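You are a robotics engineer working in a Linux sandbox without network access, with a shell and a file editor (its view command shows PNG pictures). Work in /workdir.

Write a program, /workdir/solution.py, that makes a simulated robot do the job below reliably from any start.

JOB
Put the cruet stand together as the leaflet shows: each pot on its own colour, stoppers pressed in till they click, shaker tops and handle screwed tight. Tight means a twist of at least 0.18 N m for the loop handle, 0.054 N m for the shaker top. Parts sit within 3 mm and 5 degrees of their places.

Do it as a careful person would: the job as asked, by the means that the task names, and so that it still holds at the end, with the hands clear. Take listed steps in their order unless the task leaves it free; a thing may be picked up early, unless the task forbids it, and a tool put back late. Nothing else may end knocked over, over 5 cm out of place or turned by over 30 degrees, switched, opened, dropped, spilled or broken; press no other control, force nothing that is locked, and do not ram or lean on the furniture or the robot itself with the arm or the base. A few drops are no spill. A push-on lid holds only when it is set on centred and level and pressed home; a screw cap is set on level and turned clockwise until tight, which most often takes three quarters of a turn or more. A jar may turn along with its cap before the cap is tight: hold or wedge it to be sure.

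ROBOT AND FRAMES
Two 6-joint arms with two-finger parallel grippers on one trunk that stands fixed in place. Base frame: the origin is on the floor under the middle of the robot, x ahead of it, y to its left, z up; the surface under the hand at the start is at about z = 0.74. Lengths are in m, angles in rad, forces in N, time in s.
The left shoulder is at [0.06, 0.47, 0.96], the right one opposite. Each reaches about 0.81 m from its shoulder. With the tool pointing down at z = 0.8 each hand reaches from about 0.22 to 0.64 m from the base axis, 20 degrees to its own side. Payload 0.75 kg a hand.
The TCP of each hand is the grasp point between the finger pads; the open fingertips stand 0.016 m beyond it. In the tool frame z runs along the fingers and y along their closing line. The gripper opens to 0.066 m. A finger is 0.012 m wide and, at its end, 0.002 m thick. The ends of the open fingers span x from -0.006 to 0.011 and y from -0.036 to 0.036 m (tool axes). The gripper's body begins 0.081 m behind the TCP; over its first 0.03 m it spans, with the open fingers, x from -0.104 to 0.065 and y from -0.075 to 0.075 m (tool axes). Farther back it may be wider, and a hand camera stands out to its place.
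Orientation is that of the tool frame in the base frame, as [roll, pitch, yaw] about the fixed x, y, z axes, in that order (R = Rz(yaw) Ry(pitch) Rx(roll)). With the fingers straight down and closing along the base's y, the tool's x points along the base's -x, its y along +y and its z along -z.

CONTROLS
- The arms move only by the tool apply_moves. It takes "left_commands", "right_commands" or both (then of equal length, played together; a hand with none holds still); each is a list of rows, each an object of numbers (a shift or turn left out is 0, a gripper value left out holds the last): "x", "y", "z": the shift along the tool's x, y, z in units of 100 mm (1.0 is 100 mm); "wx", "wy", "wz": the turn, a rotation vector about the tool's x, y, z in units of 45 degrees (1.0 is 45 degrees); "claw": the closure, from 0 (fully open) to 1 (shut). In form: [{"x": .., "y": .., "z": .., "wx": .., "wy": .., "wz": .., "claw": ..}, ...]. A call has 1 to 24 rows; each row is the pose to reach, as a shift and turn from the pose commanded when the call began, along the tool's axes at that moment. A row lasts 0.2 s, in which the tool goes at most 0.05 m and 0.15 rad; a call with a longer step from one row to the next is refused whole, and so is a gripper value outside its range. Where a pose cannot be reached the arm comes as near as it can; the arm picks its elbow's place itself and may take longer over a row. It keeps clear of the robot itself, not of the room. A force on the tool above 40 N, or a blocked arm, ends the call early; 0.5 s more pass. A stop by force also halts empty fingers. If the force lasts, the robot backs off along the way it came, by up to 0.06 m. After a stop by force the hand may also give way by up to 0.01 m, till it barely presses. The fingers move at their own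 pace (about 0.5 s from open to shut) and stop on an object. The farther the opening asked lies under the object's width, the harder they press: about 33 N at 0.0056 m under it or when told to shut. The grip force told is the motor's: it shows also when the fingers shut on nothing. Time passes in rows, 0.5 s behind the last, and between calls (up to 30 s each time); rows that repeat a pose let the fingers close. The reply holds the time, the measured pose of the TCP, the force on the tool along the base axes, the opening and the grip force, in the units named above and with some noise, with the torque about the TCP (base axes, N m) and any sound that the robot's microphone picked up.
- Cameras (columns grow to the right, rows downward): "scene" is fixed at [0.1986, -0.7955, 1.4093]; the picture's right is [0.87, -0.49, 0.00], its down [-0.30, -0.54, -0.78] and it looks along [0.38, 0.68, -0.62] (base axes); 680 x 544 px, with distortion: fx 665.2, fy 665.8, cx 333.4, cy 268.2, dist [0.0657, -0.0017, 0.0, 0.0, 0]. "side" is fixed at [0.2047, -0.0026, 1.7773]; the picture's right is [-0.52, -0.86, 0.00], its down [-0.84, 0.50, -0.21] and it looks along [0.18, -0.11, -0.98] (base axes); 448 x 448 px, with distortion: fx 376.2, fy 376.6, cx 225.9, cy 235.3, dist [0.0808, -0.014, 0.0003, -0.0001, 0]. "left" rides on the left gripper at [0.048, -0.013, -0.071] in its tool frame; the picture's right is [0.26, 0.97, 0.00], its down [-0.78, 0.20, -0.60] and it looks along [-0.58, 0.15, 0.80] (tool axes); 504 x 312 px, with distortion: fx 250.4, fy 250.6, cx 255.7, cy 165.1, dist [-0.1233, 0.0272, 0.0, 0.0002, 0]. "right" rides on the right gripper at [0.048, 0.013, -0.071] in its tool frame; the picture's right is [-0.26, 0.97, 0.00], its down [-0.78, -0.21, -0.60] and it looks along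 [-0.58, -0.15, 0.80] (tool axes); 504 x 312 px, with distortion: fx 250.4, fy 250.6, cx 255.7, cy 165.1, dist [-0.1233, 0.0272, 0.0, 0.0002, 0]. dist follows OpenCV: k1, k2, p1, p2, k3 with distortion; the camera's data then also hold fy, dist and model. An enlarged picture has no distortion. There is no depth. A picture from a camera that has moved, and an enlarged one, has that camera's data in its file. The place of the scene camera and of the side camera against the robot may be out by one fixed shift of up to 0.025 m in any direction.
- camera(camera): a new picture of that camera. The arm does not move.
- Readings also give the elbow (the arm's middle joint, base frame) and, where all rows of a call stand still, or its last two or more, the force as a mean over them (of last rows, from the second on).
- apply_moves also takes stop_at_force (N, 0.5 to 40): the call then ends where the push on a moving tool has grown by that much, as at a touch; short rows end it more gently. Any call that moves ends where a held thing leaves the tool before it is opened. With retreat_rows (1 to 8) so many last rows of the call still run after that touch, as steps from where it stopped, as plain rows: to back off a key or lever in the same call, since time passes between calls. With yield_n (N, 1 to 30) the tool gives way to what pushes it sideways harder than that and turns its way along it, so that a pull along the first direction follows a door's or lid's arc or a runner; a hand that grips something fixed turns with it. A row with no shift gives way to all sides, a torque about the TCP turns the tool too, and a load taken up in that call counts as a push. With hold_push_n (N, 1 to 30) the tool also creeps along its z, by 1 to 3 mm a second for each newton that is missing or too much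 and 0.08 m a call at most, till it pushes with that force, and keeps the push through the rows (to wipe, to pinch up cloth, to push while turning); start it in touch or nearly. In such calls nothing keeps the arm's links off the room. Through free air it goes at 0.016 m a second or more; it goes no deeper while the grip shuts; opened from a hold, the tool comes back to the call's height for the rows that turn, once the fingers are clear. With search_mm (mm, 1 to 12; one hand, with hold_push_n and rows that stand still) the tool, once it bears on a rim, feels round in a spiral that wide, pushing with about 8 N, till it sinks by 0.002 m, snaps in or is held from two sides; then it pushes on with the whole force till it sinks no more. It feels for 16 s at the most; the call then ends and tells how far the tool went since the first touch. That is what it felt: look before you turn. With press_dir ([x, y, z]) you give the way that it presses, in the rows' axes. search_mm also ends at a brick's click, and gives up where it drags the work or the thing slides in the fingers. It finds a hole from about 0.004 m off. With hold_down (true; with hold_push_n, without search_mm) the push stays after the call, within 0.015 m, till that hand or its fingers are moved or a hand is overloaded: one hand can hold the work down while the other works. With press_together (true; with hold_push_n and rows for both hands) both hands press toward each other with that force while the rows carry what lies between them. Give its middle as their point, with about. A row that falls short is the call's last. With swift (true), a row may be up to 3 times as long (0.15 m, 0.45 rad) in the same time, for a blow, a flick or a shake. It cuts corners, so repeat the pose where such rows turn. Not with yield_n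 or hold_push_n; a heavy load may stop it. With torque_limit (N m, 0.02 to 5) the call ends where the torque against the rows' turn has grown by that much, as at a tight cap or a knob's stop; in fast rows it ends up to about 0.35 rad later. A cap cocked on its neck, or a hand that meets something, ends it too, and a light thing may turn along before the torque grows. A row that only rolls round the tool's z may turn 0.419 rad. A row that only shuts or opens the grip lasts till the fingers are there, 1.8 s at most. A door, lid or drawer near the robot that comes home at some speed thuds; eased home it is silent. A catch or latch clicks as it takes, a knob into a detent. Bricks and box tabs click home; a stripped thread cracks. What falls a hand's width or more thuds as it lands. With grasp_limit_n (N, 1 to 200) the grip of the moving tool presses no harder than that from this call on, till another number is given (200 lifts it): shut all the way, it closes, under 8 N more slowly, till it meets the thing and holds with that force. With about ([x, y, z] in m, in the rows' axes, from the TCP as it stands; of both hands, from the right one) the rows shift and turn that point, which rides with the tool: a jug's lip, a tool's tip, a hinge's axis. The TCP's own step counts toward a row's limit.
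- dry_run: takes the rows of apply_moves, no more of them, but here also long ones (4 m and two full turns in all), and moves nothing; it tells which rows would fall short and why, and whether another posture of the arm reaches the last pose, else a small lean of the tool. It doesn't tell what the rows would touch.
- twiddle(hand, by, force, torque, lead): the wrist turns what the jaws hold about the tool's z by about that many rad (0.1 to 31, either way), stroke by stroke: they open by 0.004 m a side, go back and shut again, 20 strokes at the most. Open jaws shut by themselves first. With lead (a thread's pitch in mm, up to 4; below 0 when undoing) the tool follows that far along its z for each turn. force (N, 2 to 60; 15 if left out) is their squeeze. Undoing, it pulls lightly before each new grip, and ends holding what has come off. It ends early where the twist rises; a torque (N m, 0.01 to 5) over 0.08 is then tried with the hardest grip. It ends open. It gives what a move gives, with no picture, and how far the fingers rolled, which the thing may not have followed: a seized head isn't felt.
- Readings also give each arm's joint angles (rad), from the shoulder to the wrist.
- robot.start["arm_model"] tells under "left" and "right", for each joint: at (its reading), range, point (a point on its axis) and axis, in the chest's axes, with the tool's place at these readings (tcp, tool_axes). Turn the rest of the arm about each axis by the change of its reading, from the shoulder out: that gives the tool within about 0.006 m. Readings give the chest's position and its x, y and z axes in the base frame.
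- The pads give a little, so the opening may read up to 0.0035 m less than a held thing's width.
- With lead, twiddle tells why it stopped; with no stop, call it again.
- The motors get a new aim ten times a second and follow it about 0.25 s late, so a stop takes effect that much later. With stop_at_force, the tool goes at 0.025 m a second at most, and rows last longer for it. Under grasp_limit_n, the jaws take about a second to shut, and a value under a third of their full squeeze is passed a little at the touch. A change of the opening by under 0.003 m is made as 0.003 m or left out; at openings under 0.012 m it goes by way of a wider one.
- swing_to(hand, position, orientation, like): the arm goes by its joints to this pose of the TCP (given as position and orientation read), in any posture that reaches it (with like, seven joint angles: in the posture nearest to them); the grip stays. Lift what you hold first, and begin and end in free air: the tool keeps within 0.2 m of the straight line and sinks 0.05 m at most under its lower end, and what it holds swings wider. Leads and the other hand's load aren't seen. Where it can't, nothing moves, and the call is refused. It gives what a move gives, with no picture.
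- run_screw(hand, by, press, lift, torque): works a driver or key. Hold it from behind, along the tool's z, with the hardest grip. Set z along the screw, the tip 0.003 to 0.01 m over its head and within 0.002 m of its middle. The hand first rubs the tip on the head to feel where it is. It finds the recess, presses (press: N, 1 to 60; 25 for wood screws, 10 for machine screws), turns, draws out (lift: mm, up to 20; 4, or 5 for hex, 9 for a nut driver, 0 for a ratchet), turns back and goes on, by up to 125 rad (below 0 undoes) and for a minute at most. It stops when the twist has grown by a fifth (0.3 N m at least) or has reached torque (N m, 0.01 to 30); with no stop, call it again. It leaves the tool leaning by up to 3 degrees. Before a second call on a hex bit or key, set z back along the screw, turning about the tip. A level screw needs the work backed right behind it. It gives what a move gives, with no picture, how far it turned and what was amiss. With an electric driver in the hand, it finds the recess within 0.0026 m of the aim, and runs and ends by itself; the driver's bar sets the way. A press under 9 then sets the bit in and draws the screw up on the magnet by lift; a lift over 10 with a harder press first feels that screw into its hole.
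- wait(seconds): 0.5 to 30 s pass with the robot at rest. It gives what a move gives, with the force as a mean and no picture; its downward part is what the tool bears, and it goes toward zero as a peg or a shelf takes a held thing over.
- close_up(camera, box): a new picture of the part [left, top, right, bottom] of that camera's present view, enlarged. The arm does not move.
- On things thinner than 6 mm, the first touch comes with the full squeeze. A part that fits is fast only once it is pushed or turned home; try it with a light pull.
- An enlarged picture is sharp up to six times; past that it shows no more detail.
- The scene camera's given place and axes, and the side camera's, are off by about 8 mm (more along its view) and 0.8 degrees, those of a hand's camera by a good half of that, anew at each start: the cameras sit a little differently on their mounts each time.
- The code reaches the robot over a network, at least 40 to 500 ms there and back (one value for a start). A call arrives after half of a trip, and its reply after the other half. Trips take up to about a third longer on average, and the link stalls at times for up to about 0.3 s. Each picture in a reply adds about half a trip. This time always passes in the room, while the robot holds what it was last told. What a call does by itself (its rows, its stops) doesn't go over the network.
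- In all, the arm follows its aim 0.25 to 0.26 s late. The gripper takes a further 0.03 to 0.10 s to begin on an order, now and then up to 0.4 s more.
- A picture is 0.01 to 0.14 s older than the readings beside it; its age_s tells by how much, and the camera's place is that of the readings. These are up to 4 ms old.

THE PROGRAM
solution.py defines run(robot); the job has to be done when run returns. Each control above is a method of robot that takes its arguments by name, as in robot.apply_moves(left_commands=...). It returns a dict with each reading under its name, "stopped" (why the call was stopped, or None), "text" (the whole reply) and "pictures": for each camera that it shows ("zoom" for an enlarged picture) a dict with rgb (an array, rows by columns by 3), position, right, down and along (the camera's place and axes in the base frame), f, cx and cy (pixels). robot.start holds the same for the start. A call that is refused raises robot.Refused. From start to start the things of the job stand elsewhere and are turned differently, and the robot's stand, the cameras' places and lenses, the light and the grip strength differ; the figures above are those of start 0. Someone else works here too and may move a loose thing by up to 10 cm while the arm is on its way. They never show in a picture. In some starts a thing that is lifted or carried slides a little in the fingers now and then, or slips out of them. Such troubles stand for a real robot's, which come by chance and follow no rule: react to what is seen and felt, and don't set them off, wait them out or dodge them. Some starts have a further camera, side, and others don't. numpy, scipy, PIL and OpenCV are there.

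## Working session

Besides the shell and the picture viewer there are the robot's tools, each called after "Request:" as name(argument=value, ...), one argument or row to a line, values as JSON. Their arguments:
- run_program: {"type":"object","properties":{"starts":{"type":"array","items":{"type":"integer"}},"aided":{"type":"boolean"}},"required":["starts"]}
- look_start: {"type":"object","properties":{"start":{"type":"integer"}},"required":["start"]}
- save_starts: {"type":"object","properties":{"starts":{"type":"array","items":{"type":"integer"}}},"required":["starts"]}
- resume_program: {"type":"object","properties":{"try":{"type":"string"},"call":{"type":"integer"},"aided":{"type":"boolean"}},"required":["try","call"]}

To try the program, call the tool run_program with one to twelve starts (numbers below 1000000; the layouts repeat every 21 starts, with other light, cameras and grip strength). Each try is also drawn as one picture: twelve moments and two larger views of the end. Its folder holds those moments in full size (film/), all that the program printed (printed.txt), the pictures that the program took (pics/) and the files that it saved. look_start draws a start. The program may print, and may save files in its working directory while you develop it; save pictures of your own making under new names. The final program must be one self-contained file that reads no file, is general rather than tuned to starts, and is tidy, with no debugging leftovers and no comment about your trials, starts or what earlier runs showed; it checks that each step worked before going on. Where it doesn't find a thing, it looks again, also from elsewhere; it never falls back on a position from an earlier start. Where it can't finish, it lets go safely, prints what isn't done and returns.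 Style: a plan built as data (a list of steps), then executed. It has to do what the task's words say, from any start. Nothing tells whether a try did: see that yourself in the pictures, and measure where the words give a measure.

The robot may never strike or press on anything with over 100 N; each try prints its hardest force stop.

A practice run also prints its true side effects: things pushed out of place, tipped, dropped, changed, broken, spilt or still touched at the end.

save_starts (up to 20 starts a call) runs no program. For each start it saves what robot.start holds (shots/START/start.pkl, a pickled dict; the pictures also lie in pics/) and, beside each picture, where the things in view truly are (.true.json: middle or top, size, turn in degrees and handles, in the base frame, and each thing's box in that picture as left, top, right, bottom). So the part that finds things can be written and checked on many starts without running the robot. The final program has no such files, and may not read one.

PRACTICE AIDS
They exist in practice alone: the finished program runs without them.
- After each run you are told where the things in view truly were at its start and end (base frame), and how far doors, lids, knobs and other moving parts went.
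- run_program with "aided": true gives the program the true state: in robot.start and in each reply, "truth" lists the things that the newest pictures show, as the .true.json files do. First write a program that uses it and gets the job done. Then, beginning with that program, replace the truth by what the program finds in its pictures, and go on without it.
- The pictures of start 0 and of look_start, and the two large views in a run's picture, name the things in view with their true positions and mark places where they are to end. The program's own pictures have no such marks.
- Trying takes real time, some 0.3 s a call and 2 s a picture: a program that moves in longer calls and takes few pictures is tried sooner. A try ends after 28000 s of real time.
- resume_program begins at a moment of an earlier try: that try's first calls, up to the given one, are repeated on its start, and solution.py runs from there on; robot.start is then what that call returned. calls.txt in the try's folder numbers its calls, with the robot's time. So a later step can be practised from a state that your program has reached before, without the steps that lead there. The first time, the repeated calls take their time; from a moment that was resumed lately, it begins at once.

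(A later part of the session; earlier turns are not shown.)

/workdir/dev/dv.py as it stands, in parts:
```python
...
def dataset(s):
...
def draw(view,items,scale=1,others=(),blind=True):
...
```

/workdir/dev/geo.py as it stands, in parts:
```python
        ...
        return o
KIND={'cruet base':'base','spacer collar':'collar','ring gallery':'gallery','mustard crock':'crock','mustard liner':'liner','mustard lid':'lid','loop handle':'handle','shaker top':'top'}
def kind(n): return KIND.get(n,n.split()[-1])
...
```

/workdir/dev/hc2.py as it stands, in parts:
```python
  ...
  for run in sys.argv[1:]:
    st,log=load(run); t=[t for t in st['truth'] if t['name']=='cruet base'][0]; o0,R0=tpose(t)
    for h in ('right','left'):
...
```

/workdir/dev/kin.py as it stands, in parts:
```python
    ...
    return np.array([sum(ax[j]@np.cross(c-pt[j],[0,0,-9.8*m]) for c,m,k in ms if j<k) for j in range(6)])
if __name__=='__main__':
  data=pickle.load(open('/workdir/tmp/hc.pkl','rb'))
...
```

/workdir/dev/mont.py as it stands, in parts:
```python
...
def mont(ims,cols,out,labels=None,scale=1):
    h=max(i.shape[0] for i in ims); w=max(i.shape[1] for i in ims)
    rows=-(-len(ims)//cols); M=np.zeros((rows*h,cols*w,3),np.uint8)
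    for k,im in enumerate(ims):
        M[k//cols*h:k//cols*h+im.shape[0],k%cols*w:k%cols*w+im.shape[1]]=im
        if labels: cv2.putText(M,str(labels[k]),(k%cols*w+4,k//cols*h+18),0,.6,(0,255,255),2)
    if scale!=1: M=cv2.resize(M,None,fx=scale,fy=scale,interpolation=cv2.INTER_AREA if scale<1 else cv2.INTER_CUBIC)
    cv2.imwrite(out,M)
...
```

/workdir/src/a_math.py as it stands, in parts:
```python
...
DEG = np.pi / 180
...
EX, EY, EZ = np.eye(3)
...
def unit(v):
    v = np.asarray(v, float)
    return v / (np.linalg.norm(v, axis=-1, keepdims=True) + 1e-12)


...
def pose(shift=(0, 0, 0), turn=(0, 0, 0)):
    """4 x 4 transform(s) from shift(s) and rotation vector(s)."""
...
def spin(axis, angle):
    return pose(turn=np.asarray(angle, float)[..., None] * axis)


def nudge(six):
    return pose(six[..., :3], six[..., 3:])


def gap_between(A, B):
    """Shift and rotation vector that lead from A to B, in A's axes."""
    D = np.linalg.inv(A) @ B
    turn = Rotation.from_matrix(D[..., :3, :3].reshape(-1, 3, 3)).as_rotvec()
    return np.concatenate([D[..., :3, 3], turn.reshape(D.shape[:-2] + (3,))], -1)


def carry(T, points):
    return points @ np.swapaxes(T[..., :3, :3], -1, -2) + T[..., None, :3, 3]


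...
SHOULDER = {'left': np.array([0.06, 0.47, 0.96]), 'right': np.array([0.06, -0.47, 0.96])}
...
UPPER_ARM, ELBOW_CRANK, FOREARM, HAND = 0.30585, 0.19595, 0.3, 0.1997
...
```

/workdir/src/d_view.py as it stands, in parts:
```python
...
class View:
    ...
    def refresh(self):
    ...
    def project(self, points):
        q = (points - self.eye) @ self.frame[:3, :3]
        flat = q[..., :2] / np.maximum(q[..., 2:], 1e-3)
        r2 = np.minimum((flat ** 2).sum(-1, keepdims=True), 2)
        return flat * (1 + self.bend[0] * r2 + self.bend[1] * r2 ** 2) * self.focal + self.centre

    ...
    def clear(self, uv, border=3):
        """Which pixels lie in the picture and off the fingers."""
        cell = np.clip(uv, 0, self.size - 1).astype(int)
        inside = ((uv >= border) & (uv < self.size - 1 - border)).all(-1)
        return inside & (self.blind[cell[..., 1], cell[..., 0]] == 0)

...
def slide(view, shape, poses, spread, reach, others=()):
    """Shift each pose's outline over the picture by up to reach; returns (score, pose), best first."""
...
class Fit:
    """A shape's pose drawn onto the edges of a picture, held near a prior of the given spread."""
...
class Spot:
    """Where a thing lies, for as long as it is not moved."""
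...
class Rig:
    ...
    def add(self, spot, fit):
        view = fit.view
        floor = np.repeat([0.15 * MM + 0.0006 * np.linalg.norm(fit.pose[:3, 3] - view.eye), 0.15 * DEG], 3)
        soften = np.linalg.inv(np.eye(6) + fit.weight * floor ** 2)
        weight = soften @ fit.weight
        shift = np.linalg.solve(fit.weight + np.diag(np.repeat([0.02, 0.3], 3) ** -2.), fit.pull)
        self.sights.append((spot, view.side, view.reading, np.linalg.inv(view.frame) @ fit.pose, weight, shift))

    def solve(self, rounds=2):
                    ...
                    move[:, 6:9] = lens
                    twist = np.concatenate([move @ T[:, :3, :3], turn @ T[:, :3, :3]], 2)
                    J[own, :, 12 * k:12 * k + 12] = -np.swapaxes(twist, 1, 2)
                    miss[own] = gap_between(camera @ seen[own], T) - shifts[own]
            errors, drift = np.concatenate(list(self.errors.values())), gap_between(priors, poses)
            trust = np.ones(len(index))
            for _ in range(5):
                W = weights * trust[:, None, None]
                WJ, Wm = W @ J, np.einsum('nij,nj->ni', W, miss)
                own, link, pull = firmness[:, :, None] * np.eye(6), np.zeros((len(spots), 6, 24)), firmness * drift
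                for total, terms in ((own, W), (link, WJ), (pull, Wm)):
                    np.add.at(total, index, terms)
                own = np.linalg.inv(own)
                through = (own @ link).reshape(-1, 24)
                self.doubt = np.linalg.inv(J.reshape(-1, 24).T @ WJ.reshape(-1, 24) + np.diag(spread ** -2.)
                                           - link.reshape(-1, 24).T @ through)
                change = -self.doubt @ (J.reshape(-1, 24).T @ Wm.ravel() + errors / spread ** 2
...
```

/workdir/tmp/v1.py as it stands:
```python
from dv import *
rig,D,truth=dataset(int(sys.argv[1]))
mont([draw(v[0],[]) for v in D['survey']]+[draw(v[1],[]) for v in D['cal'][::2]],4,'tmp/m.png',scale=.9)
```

View /workdir/tmp/m.png

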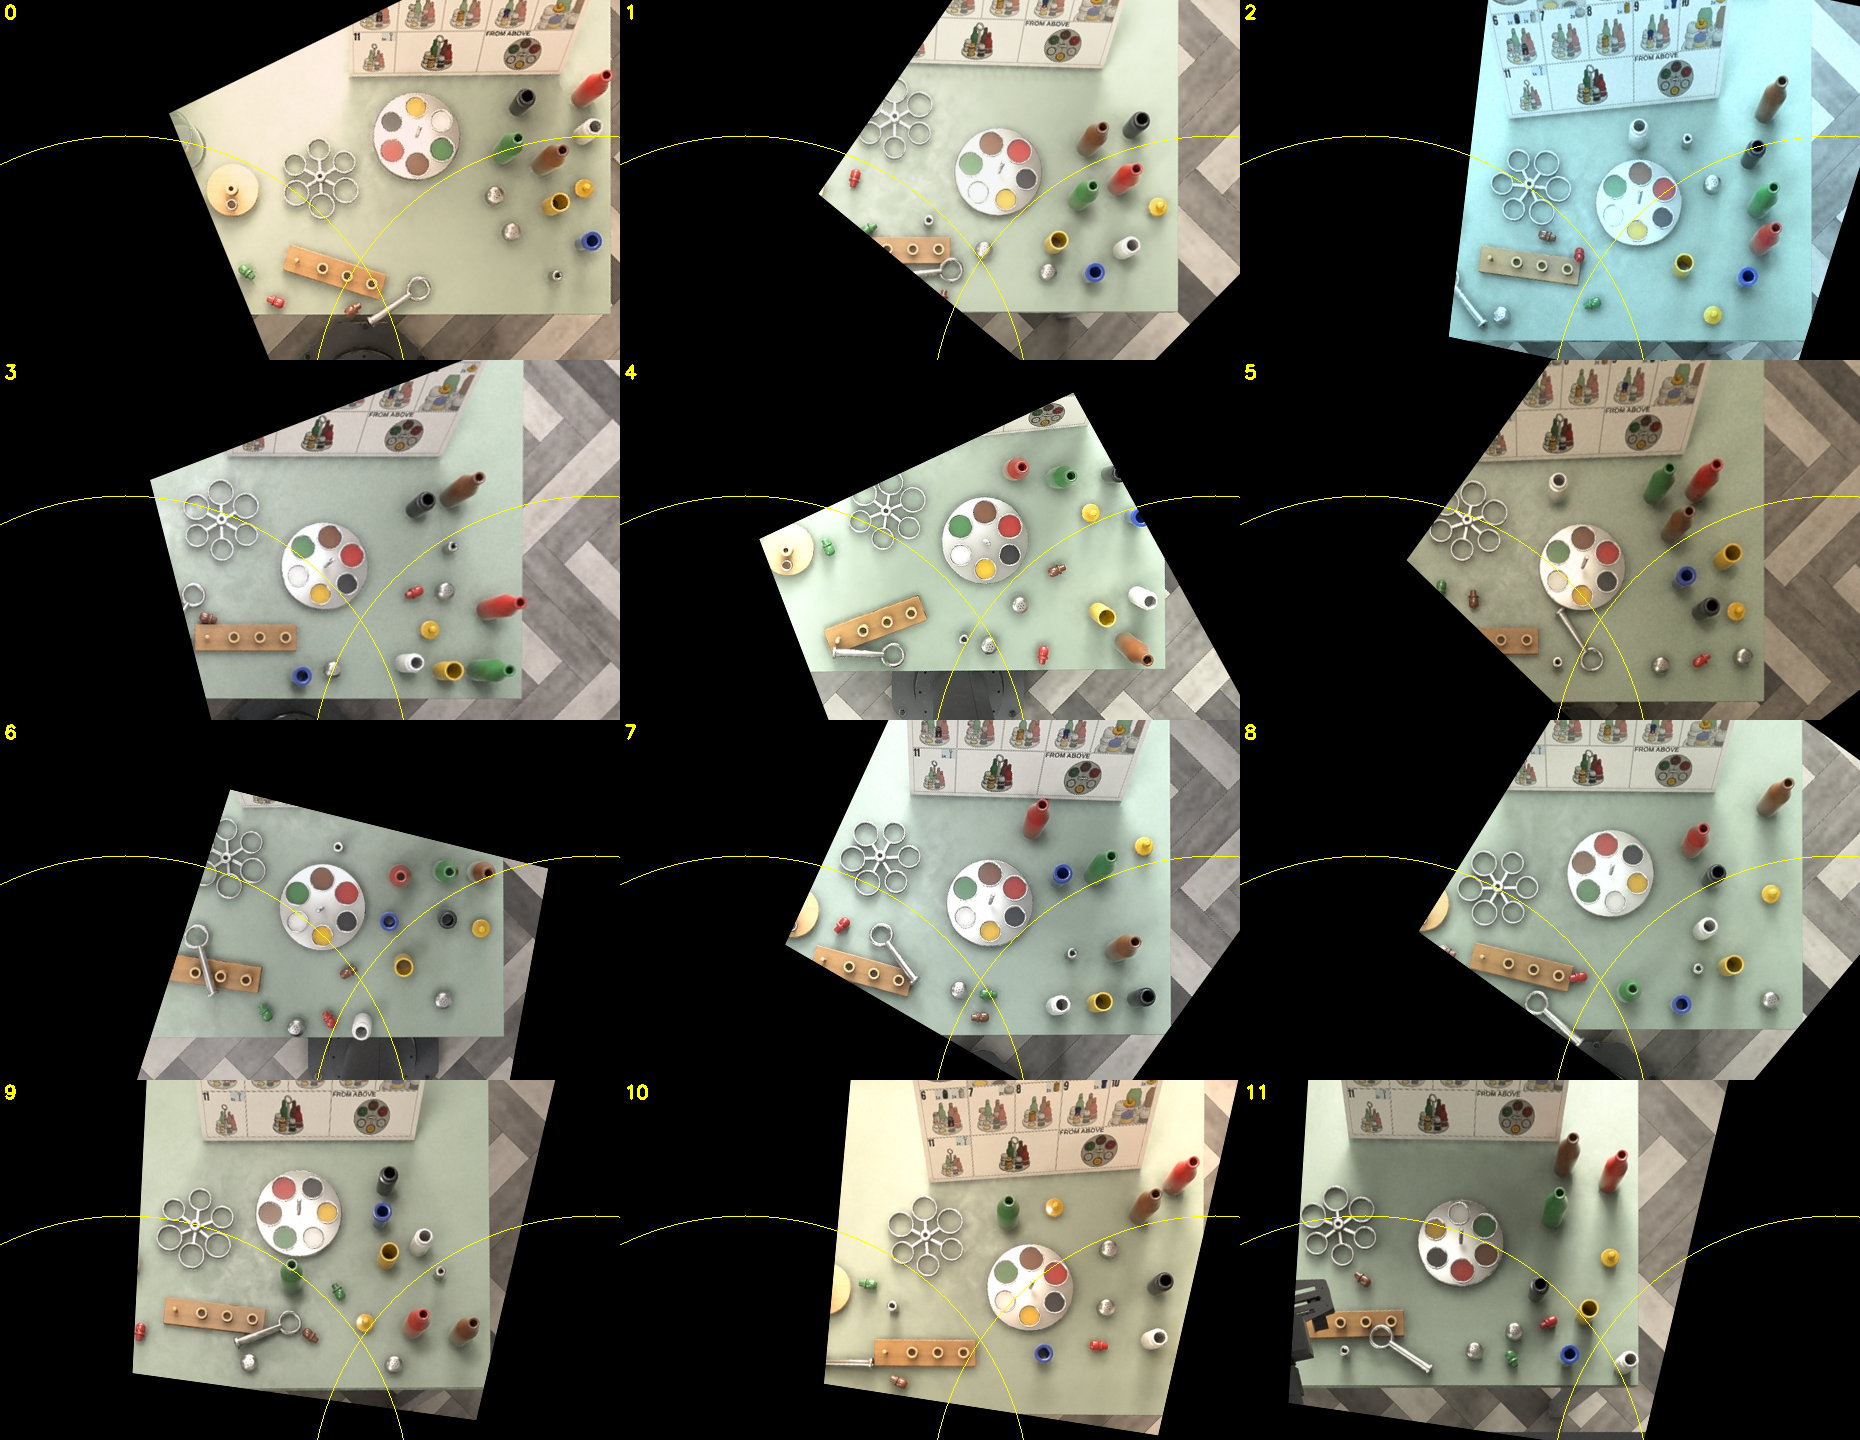

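```bash
cd /workdir; rm tmp/m.png; mv tmp/v1.py dev/v1.py; python3 dev/v1.py 23 && echo ok
```

```text
ok
```

View /workdir/tmp/m.png

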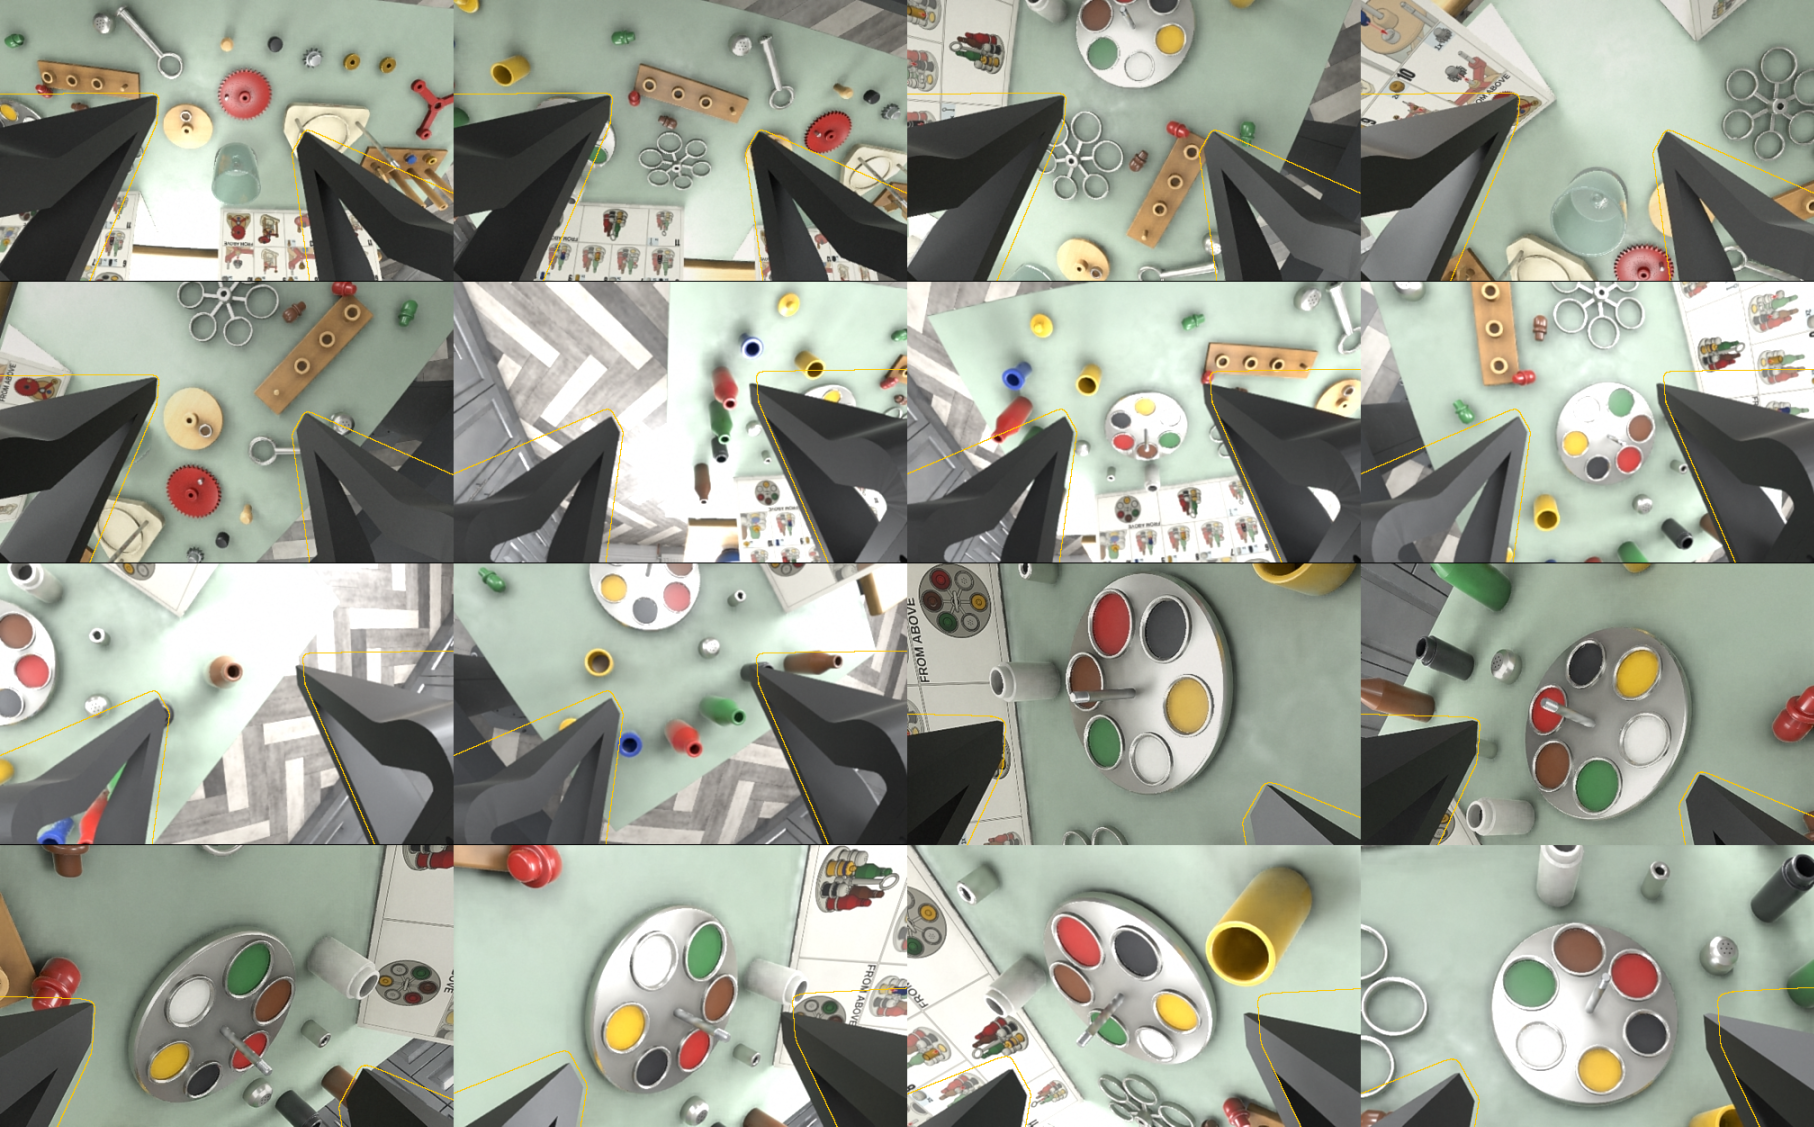

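```bash
cd /workdir; cat > dev/cal1.py <<'E'
from dv import *; import time,pickle
KIND={'cruet base':'base','spacer collar':'collar','ring gallery':'gallery','mustard crock':'crock','mustard liner':'liner','mustard lid':'lid','loop handle':'handle','shaker top':'top'}
def kind(n): return KIND.get(n,n.split()[-1])
UP=np.array([.05,.05,.0003,.002,.002,.001])
def tpose(t): return pose([*t['centre'][:2],TABLE],[0,0,(t['yaw']+90)*DEG])
def calibrate(s,verbose=False):
    rig,D,truth=dataset(s); t=[t for t in truth if t['name']=='cruet base'][0]; T0=tpose(t)
    spot=Spot(T0,[.05,.05,.0003,.002,.002,.2]); sh=SHAPES['base']; fits=[]; n={'left':0,'right':0}
    for full,v in D['cal']:
        v.refresh(); k=min(n[v.side],3); n[v.side]+=1
        spread=np.repeat([[.02,.06],[.012,.04],[.006,.02],[.004,.012]][k],3)
        ray=np.linalg.inv(spot.pose)[:3,:3]@unit(spot.pose[:3,3]-v.eye)
        c=slide(v,sh,[spot.pose@pose(turn=ray*a) for a in ((-.07,0,.07) if k<2 else (0,))],spread*[1,1,1,.01,.01,.01],.04)
        f=Fit(v,sh,c[0][1],spread,reach=5*MM); f=Fit(v,sh,f.pose,spread,prior=c[0][1])
        rig.add(spot,f); rig.solve(); fits.append((c[0][0],f))
    return rig,D,truth,spot,T0,fits
if __name__=='__main__':
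  for s in map(int,sys.argv[1:]):
    t0=time.time(); rig,D,truth,spot,T0,fits=calibrate(s)
    e=gap_between(T0,spot.pose); print(s,'err',(spot.pose-T0)[:3,3]*1000,round(e[5]/DEG,1),'sup',np.array([f.support for c,f in fits]),'misfit',rig.misfit.round(0),round(time.time()-t0,1))
  print(np.sqrt(np.diag(rig.doubt))[:12]*np.r_[[1/DEG]*6,[1000]*3,[1/DEG]*3])
  mont([draw(f.view,[(SHAPES['base'],f.pose)],1.2) for c,f in fits[::2]],3,'tmp/m.png')
E
python3 dev/cal1.py $(seq 21 41)
```

```text
21 err [12.42  3.    0.04] 0.7 sup [0.53 0.71 0.74 0.74 0.77 0.71 0.77 0.72 0.77 0.78 0.72 0.72] misfit [137.   2.   1.   4.   2.   1.   7.   2.   4.  16.   2.   2.] 1.1
22 err [-3.86 -2.81 -0.03] -0.8 sup [0.67 0.74 0.77 0.77 0.71 0.72 0.73 0.74 0.74 0.71 0.67 0.79] misfit [81.  1.  1.  5.  5.  5.  2.  3.  2.  1.  1.  1.] 1.1
23 err [-1.26  4.14  0.03] 0.2 sup [0.62 0.73 0.76 0.68 0.71 0.71 0.68 0.71 0.75 0.72 0.68 0.77] misfit [79.  2.  6.  1.  1. 16. 16.  5.  1.  1. 28.  3.] 1.0
24 err [5.33 0.67 0.04] -0.7 sup [0.63 0.69 0.72 0.68 0.74 0.7  0.63 0.65 0.73 0.64 0.73 0.63] misfit [19. 25.  6. 30.  5. 26. 33.  4.  1.  1.  2.  1.] 1.0
25 err [ 2.32 -4.09  0.11] -0.2 sup [0.75 0.73 0.7  0.77 0.77 0.73 0.77 0.62 0.76 0.7  0.77 0.68] misfit [ 1.  5.  5.  5.  0.  2. 21. 31.  1.  4.  2.  5.] 1.0
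26 err [-1.63  2.45 -0.05] 0.1 sup [0.67 0.58 0.68 0.68 0.64 0.63 0.54 0.57 0.64 0.67 0.63 0.66] misfit [ 4.  7. 40.  7.  5. 38.  6.  3.  2.  3. 10.  3.] 1.0
27 err [ 9.16 -9.05 -0.03] -0.9 sup [0.62 0.59 0.61 0.66 0.67 0.63 0.68 0.73 0.72 0.67 0.71 0.65] misfit [  2. 146.   7.   5.   5.   2.  11.   2.   1.   9.   0.   5.] 1.0
28 err [ 5.94  0.55 -0.04] -0.3 sup [0.76 0.73 0.72 0.79 0.77 0.75 0.73 0.71 0.74 0.67 0.74 0.66] misfit [ 3.  2. 12.  4.  1.  1.  3. 10.  1.  1.  1.  2.] 1.0
29 err [2.18 7.5  0.  ] 0.6 sup [0.69 0.65 0.63 0.64 0.66 0.64 0.64 0.58 0.63 0.72 0.68 0.74] misfit [  4.  89.   3.  15.   2.  18.   2. 215.   4.   5.   2.   7.] 1.0
30 err [11.65 -6.22 -0.05] -1.0 sup [0.66 0.62 0.74 0.53 0.65 0.66 0.61 0.64 0.7  0.71 0.7  0.69] misfit [ 15. 113.  24.   9.   1.   7.  17.  25.   0.   1.   3.   2.] 1.0
31 err [ 4.27  1.06 -0.03] -0.3 sup [0.59 0.67 0.68 0.65 0.63 0.71 0.74 0.69 0.71 0.7  0.69 0.76] misfit [55.  1.  1.  6.  2. 17.  3.  7.  3.  0.  1.  1.] 1.0
32 err [ 0.8   4.08 -0.06] 0.5 sup [0.53 0.6  0.61 0.57 0.56 0.6  0.64 0.64 0.65 0.67 0.7  0.68] misfit [10.  4.  8.  3.  1.  4.  2.  2.  1.  1.  1.  2.] 1.0
33 err [-7.81 -5.47 -0.05] -1.0 sup [0.71 0.72 0.67 0.76 0.73 0.68 0.71 0.72 0.68 0.73 0.71 0.67] misfit [ 3.  6. 29.  1.  2. 17.  3.  2. 12.  3. 16.  1.] 1.0
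34 err [-0.45 -2.41  0.06] -0.5 sup [0.63 0.73 0.66 0.72 0.75 0.66 0.47 0.68 0.62 0.75 0.67 0.69] misfit [ 44.   3.  16.  18.   2.   1. 169.   5.   9.   4.   3.   3.] 1.0
35 err [ 5.57 -3.66  0.01] -0.1 sup [0.68 0.74 0.76 0.75 0.75 0.7  0.68 0.71 0.72 0.69 0.78 0.66] misfit [28.  1.  1.  2.  1. 39. 14.  1.  0.  5.  1. 10.] 1.0
36 err [1.44 1.81 0.03] -0.4 sup [0.74 0.71 0.65 0.72 0.69 0.67 0.66 0.77 0.7  0.71 0.64 0.78] misfit [ 3.  2. 12.  2.  6.  3. 10.  3.  4.  2.  9.  2.] 1.0
37 err [-10.05  -2.85   0.03] -0.3 sup [0.49 0.73 0.7  0.75 0.75 0.65 0.57 0.64 0.67 0.71 0.74 0.7 ] misfit [185.   1.  20.   3.   3.   2.  45.   6.   1.   2.   3.   2.] 1.0
38 err [ 5.22 -4.35 -0.02] -0.1 sup [0.74 0.67 0.72 0.72 0.75 0.68 0.72 0.77 0.7  0.78 0.72 0.81] misfit [ 3. 38.  5.  4.  4. 45. 12.  2.  1.  2.  2.  2.] 1.1
39 err [-0.16 -3.09 -0.04] 1.0 sup [0.73 0.64 0.66 0.69 0.73 0.69 0.7  0.73 0.71 0.71 0.68 0.77] misfit [ 2.  2.  3.  4.  1.  4.  2.  3.  4.  1. 13.  2.] 1.1
40 err [ 0.97  2.35 -0.03] -0.2 sup [0.64 0.65 0.68 0.63 0.7  0.65 0.52 0.65 0.66 0.67 0.62 0.72] misfit [  4.  18.   2.  13.   3.   1. 141.   7.   7.   7.   1.  14.] 1.0
41 err [-6.52 -0.94  0.09] -0.4 sup [0.66 0.55 0.67 0.62 0.75 0.66 0.76 0.7  0.74 0.66 0.76 0.66] misfit [ 6. 79.  3.  6. 17.  5.  2.  4.  3.  8.  3.  3.] 1.0
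[0.09 0.2  0.22 0.06 0.08 0.47 1.13 1.13 1.02 0.18 0.27 0.34]
```

```bash
cd /workdir; cat > dev/cal2.py <<'E'
from cal1 import *
def full(s,parts=True):
    rig,D,truth,spot,T0,fits=calibrate(s)
    things={'base':(SHAPES['base'],spot,T0)}
    for i,t in enumerate(truth):
        k=kind(t['name'])
        if t['tilt']==0 and k!='base' and parts: T=tpose(t); things[t['name']+str(i)]=(SHAPES[k],Spot(T,UP if k!='gallery' else np.r_[UP[:5],.1]),T)
    views=[v[1] for v in D['cal']]+[u for v in D['survey'] for u in v[1:]]
    for it in range(2):
        rig.sights=[]; fits=[]; shift=(spot.pose-T0)[:3,3] if it==0 else 0*EZ
        for v in views:
            v.refresh()
            for n,(sh,sp,_) in things.items():
                T=pose(shift*(n!='base'))@sp.pose; m=carry(T,sh.middle[None])
                if not v.clear(v.project(m),15)[0]: continue
                oth=[(a,b.pose) for k,(a,b,_) in things.items() if k!=n]; spread=np.array([.004,.004,.002,.008,.008,.01])
                T=slide(v,sh,[T],spread*[1,1,.1,.01,.01,.01],.008 if it==0 else .003,oth)
                if not T: continue
                f=Fit(v,sh,T[0][1],spread,oth,reach=2*MM)
                if f.share>.6 and f.support>.4: rig.add(sp,f); fits.append((n,f,oth))
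        rig.solve(3)
    return rig,D,things,fits,truth
if __name__=='__main__':
  for s in map(int,sys.argv[1:]):
    t0=time.time(); rig,D,things,fits,truth=full(s)
    E=np.array([(sp.pose-T)[:2,3]*1000 for n,(sh,sp,T) in things.items() if any(n==k for k,_,_ in fits)])
    print(s,'base',E[0],'mean',E.mean(0),'sd',E.std(0),'n',len(fits),'misfit',np.percentile(rig.misfit,[50,80,95]),'off',*[np.r_[e[:6]/DEG,e[6:9]*1000].round(1) for e in rig.errors.values()],round(time.time()-t0,1))
E
python3 dev/cal2.py $(seq 21 32)
```

```text
21 base [12.65  3.27] mean [13.54  2.89] sd [0.62 0.53] n 54 misfit [2.3  5.36 8.58] off [ 1.8 -0.1 -0.1 -3.8 -1.6 -3.7 -0.1  2.1  2.1] [-0.2  0.1 -0.1  0.9 -3.9  1.2  2.3  0.   7.6] 3.5
22 base [-2.74 -3.35] mean [-4.94 -3.89] sd [1.67 1.4 ] n 61 misfit [ 2.3   5.01 14.04] off [-1.8  0.1  0.2  3.3 -1.4 -2.   3.5 -6.3  4.9] [-0.2 -0.1  0.5 -1.5  2.   0.  -2.8  4.1 -1.3] 4.2
23 base [-0.96  4.96] mean [-0.46  3.82] sd [2.28 1.51] n 61 misfit [ 2.12  4.27 21.63] off [ 1.1  0.1  0.2 -1.3  2.3 -1.3 -0.3 -4.1 -2.6] [ 0.7 -0.2  0.3 -0.6 -0.8 -2.9  0.9 -5.2 -8.6] 3.9
24 base [ 5.47 -1.04] mean [ 3.85 -1.36] sd [0.91 0.76] n 65 misfit [ 3.04  7.21 15.02] off [ 0.8  0.1 -0.6 -2.6 -0.2  1.7 -4.4  2.8  4.6] [-0.7 -0.5  0.5  1.  -0.3 -0.4  3.  -3.2 -7.7] 3.9
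25 base [ 3.2  -1.93] mean [ 2.64 -2.11] sd [0.81 0.56] n 69 misfit [ 3.27  7.17 17.75] off [  0.3  -0.1  -0.   -1.1  -0.7  -0.3  -1.9   3.9 -10.3] [ 0.4  0.1 -0.3 -1.7  0.6  3.1  5.7  5.3 -0.4] 4.1
26 base [-0.41  2.89] mean [-0.92  2.25] sd [1.07 0.79] n 64 misfit [ 4.12 10.03 27.15] off [-0.2  0.2  0.   1.2  0.4  0.3 -2.7 -1.8 -2.3] [-0.8  0.1 -0.2  2.1  1.2  0.5  3.1 -1.5  6.6] 4.0
27 base [ 9.74 -6.24] mean [ 7.67 -6.5 ] sd [2.46 1.47] n 81 misfit [ 2.94  6.79 21.23] off [ 0.2 -0.1  0.1 -2.2 -3.7  0.2 -1.2 -0.4 -3.3] [-0.2 -0.1  0.4 -1.9 -1.  -3.3 -0.8  2.   7.1] 4.7
28 base [3.75 3.38] mean [2.34 2.71] sd [1.11 1.05] n 72 misfit [ 4.23  9.53 19.67] off [-0.1 -0.2  0.7  0.8 -2.   4.7  1.5  2.5 -4.7] [-1.7  0.  -0.1  4.8 -0.1 -3.4  2.8  5.5  1. ] 4.1
29 base [1.79 7.06] mean [2.2  5.56] sd [1.39 0.75] n 68 misfit [ 2.95  5.81 28.88] off [-0.8  0.2 -0.   4.   0.6 -0.4 -0.  -3.6  0.5] [-0.7  0.  -0.1  3.  -0.9  2.1 -1.   3.   7.5] 3.8
30 base [10.64 -7.6 ] mean [ 8.02 -6.91] sd [2.39 1.62] n 67 misfit [ 3.56  9.27 30.09] off [ 0.2  0.  -0.  -2.4 -3.5  1.8  2.3 -2.2  6.5] [ -0.7  -0.2   0.3  -0.5  -0.1   1.2  -0.4  -2.1 -11.3] 3.7
31 base [4.67 2.49] mean [4.97 1.8 ] sd [0.89 0.73] n 69 misfit [ 2.65  5.54 14.03] off [ 0.4 -0.2  0.2 -0.5 -0.9  0.1  4.4  7.3 -0.5] [-0.5 -0.2 -0.   1.8 -1.4 -0.6  1.9  0.9 -2.3] 4.1
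32 base [-0.33  1.56] mean [-0.59  0.94] sd [0.98 0.45] n 61 misfit [2.11 3.74 8.86] off [-0.8 -0.   0.   2.6  0.3 -0.4 -0.6 -3.1 -1.9] [-0.4  0.1  0.1  1.3 -0.1  0.1  2.3 -3.6 -5. ] 3.8
```

```bash
cd /workdir; cat > dev/cal3.py <<'E'
from cal2 import *
import a_math
def fk2(side,q,x):
    waist = pose(SHOULDER[side]+x[12:15],np.r_[x[15:17],0])@pose(turn=q[..., :1] * EZ)
    upper = waist @ spin(EY, q[..., 1] + ELBOW_CRANK)
    elbow = upper @ pose((UPPER_ARM+x[17]) * EZ, (q[..., 2:3] - ELBOW_CRANK) * EY)
    forearm = elbow @ pose((FOREARM+x[18]) * EZ, q[..., 3:4] * EZ)
    return forearm @ spin(EY, q[..., 4]) @ pose(HAND * EZ, q[..., 5:] * EZ)
for s in map(int,sys.argv[1:]):
    rig,D,things,fits,truth=full(s); T0={id(sp):T for sh,sp,T in things.values()}
    for side in SHOULDER:
        S=[x for x in rig.sights if x[1]==side]; Q=np.array([x[2] for x in S]); M=np.array([x[3] for x in S]); T=np.array([T0[id(x[0])] for x in S]); sh=np.array([x[5] for x in S])
        fl=np.array([.0003,.0003,0,0,0,.005])**2; W=np.array([np.linalg.inv(np.eye(6)+x[4]*fl)@x[4] for x in S]); w,V=np.linalg.eigh((W+np.swapaxes(W,1,2))/2); Lw=np.swapaxes(V*np.sqrt(np.maximum(w,0))[:,None],1,2)
        for name,ex in (('plain',[1e-6]*7),('shift',[.02]*3+[1e-6]*4),('all',[.02]*3+[.02]*2+[.005]*2)):
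            sig=np.r_[Rig.SPREAD,ex]; x=np.zeros(19); x[:12]=rig.errors[side]
            f=lambda x:np.einsum('nij,nj->ni',Lw,gap_between(fk2(side,Q+x[:6],x)@rig.told[side]@nudge(x[6:12])@M,T)-sh)
            for it in range(8):
                r=f(x); J=np.stack([(f(x+np.eye(19)[i]*1e-6)-r)/1e-6 for i in range(19)],-1); tr=1/(1+(r**2).sum(1)/(10 if it>1 else 1e4))
                A=np.einsum('n,nki,nkj->ij',tr,J,J)+np.diag(sig**-2.); x=x-np.linalg.solve(A,np.einsum('n,nki,nk->i',tr,J,r)+x/sig**2)
            if name!='plain' or 1: print(s,side[0],name,'med %.1f'%np.median((f(x)**2).sum(1)),(x[:6]/DEG).round(1),(x[6:9]*1e3).round(1),(x[9:12]/DEG).round(1),'sh',(x[12:15]*1e3).round(1),(x[15:17]/DEG).round(2),(x[17:]*1e3).round(1))
E
python3 dev/cal3.py 21 25 27 30
```

```text
21 l plain med 5.3 [ 1.  -0.5  0.7 -3.9 -1.7 -3.8] [ 0.6  6.  -0.9] [-0.3  0.2  0.1] sh [-0.  0. -0.] [0. 0.] [-0. -0.]
21 l shift med 2.6 [ 1.2 -0.1 -0.1 -3.8 -1.6 -3.8] [0.4 2.8 1.6] [-0.5  0.2  0.1] sh [-6.4  2.5 -0.6] [ 0. -0.] [-0. -0.]
21 l all med 2.0 [ 1.1 -0.4 -0.1 -3.8 -1.7 -3.9] [0.1 2.8 1.2] [-0.6  0.2  0.1] sh [-4.5  0.8 -0.6] [0.29 0.11] [-0.8 -2. ]
21 r plain med 39.8 [ 0.1 -0.5  1.5  0.9 -4.   1.6] [2.3 6.  2.3] [ 0.4 -0.  -0. ] sh [-0. -0. -0.] [-0.  0.] [-0. -0.]
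21 r shift med 2.9 [-0.3  0.   0.   0.9 -3.9  1.2] [2.6 0.6 7.3] [-0.2  0.1  0. ] sh [-13.4  -1.5  -1.3] [0. 0.] [ 0. -0.]
21 r all med 3.0 [-0.3 -0.2  0.   0.9 -3.9  1.2] [2.5 0.5 7. ] [-0.2  0.1  0. ] sh [-12.4  -1.4  -0.8] [0.04 0.3 ] [-0.2 -0.6]
25 l plain med 3.5 [ 0.2 -0.2  0.2 -1.1 -0.7 -0.4] [ -2.    4.7 -12.1] [-0.   0.   0.1] sh [-0.  0. -0.] [0. 0.] [-0. -0.]
25 l shift med 2.1 [ 0.2 -0.  -0.1 -1.1 -0.7 -0.4] [ -2.    3.8 -11. ] [-0.1 -0.   0. ] sh [-2.1  2.4 -0.1] [-0.  0.] [0. 0.]
25 l all med 2.1 [ 0.2 -0.1 -0.1 -1.1 -0.7 -0.4] [ -2.    3.4 -10.5] [-0.1 -0.   0. ] sh [-2.3  3.6  1.3] [0.02 0.19] [0.8 0.8]
25 r plain med 5.6 [ 0.6  0.  -0.2 -1.6  0.6  3.1] [ 5.3  6.1 -0.1] [ 0.2 -0.  -0.1] sh [-0.  0. -0.] [0. 0.] [-0.  0.]
25 r shift med 5.4 [ 0.5 -0.2 -0.2 -1.7  0.7  3.1] [ 5.7  6.6 -1.3] [ 0.2 -0.1 -0.1] sh [-0.9  1.  -3.7] [0. 0.] [0. 0.]
25 r all med 4.1 [ 0.5 -1.   0.  -1.7  0.8  3. ] [ 5.4  5.9 -1.6] [ 0.1 -0.  -0.1] sh [ 0.7  1.3 -1.6] [-0.2   0.77] [-0.8  0.7]
27 l plain med 17.2 [ 0.2 -1.2  2.  -2.5 -4.1  0. ] [-0.2  1.5 -4.7] [ 0.1 -0.2 -0.1] sh [-0.  0. -0.] [0. 0.] [-0. -0.]
27 l shift med 4.9 [ 0.7  0.1  0.  -2.2 -3.7  0.1] [-1.6  0.3 -3.2] [ 0.1 -0.1 -0.1] sh [-13.3   1.8   0.5] [ 0. -0.] [-0. -0.]
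27 l all med 4.9 [ 0.8  0.2  0.1 -2.2 -3.8  0.2] [-1.5  0.3 -3.5] [ 0.1 -0.1 -0.1] sh [-13.5   0.6   0.2] [-0.05 -0.26] [-1.5 -0.4]
27 r plain med 3.7 [ 0.7 -0.1  0.4 -1.9 -0.9 -3.2] [-0.7  2.4  6.7] [ 0.2 -0.3 -0.3] sh [-0. -0. -0.] [-0.  0.] [-0. -0.]
27 r shift med 2.6 [ 0.7 -0.1  0.2 -1.9 -0.9 -3.2] [-0.6  1.9  6.7] [ 0.1 -0.3 -0.3] sh [-1.2 -1.3 -1.5] [-0. -0.] [0. 0.]
27 r all med 2.5 [ 0.7  0.1  0.1 -1.9 -0.9 -3.2] [-0.5  1.9  6.9] [ 0.1 -0.4 -0.3] sh [-2.1 -1.6 -2.2] [ 0.01 -0.19] [0.9 0.2]
30 l plain med 16.0 [ 0.2 -0.6  1.4 -2.6 -3.8  1.5] [3.3 1.3 3. ] [-0.2 -0.4 -0.3] sh [-0.  0. -0.] [0. 0.] [-0. -0.]
30 l shift med 6.2 [ 0.7  0.2 -0.2 -2.3 -3.4  1.6] [ 1.9 -1.5  5.8] [-0.3 -0.3 -0.2] sh [-13.3   2.   -0.5] [ 0. -0.] [ 0. -0.]
30 l all med 6.0 [ 0.7  0.5 -0.3 -2.3 -3.4  1.5] [ 1.7 -1.1  5.6] [-0.3 -0.3 -0.2] sh [-14.4   2.2  -1.9] [-0.11 -0.25] [ 1.5 -0.3]
30 r plain med 4.1 [ 0.2 -0.2  0.3 -0.5 -0.1  1.2] [ -0.4  -1.6 -11.9] [-0.  -0.3 -0.2] sh [-0. -0. -0.] [-0.  0.] [-0. -0.]
30 r shift med 3.2 [ 0.2 -0.2  0.1 -0.5  0.   1.2] [ -0.4  -1.7 -12.4] [-0.1 -0.3 -0.2] sh [-0.8 -0.8 -1.8] [0. 0.] [-0.  0.]
30 r all med 2.7 [ 0.2 -0.2  0.2 -0.5  0.   1.2] [ -0.5  -1.6 -12.4] [-0.1 -0.3 -0.2] sh [-1.4 -1.2 -1.1] [ 0.08 -0.04] [-0.5  1.6]
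```

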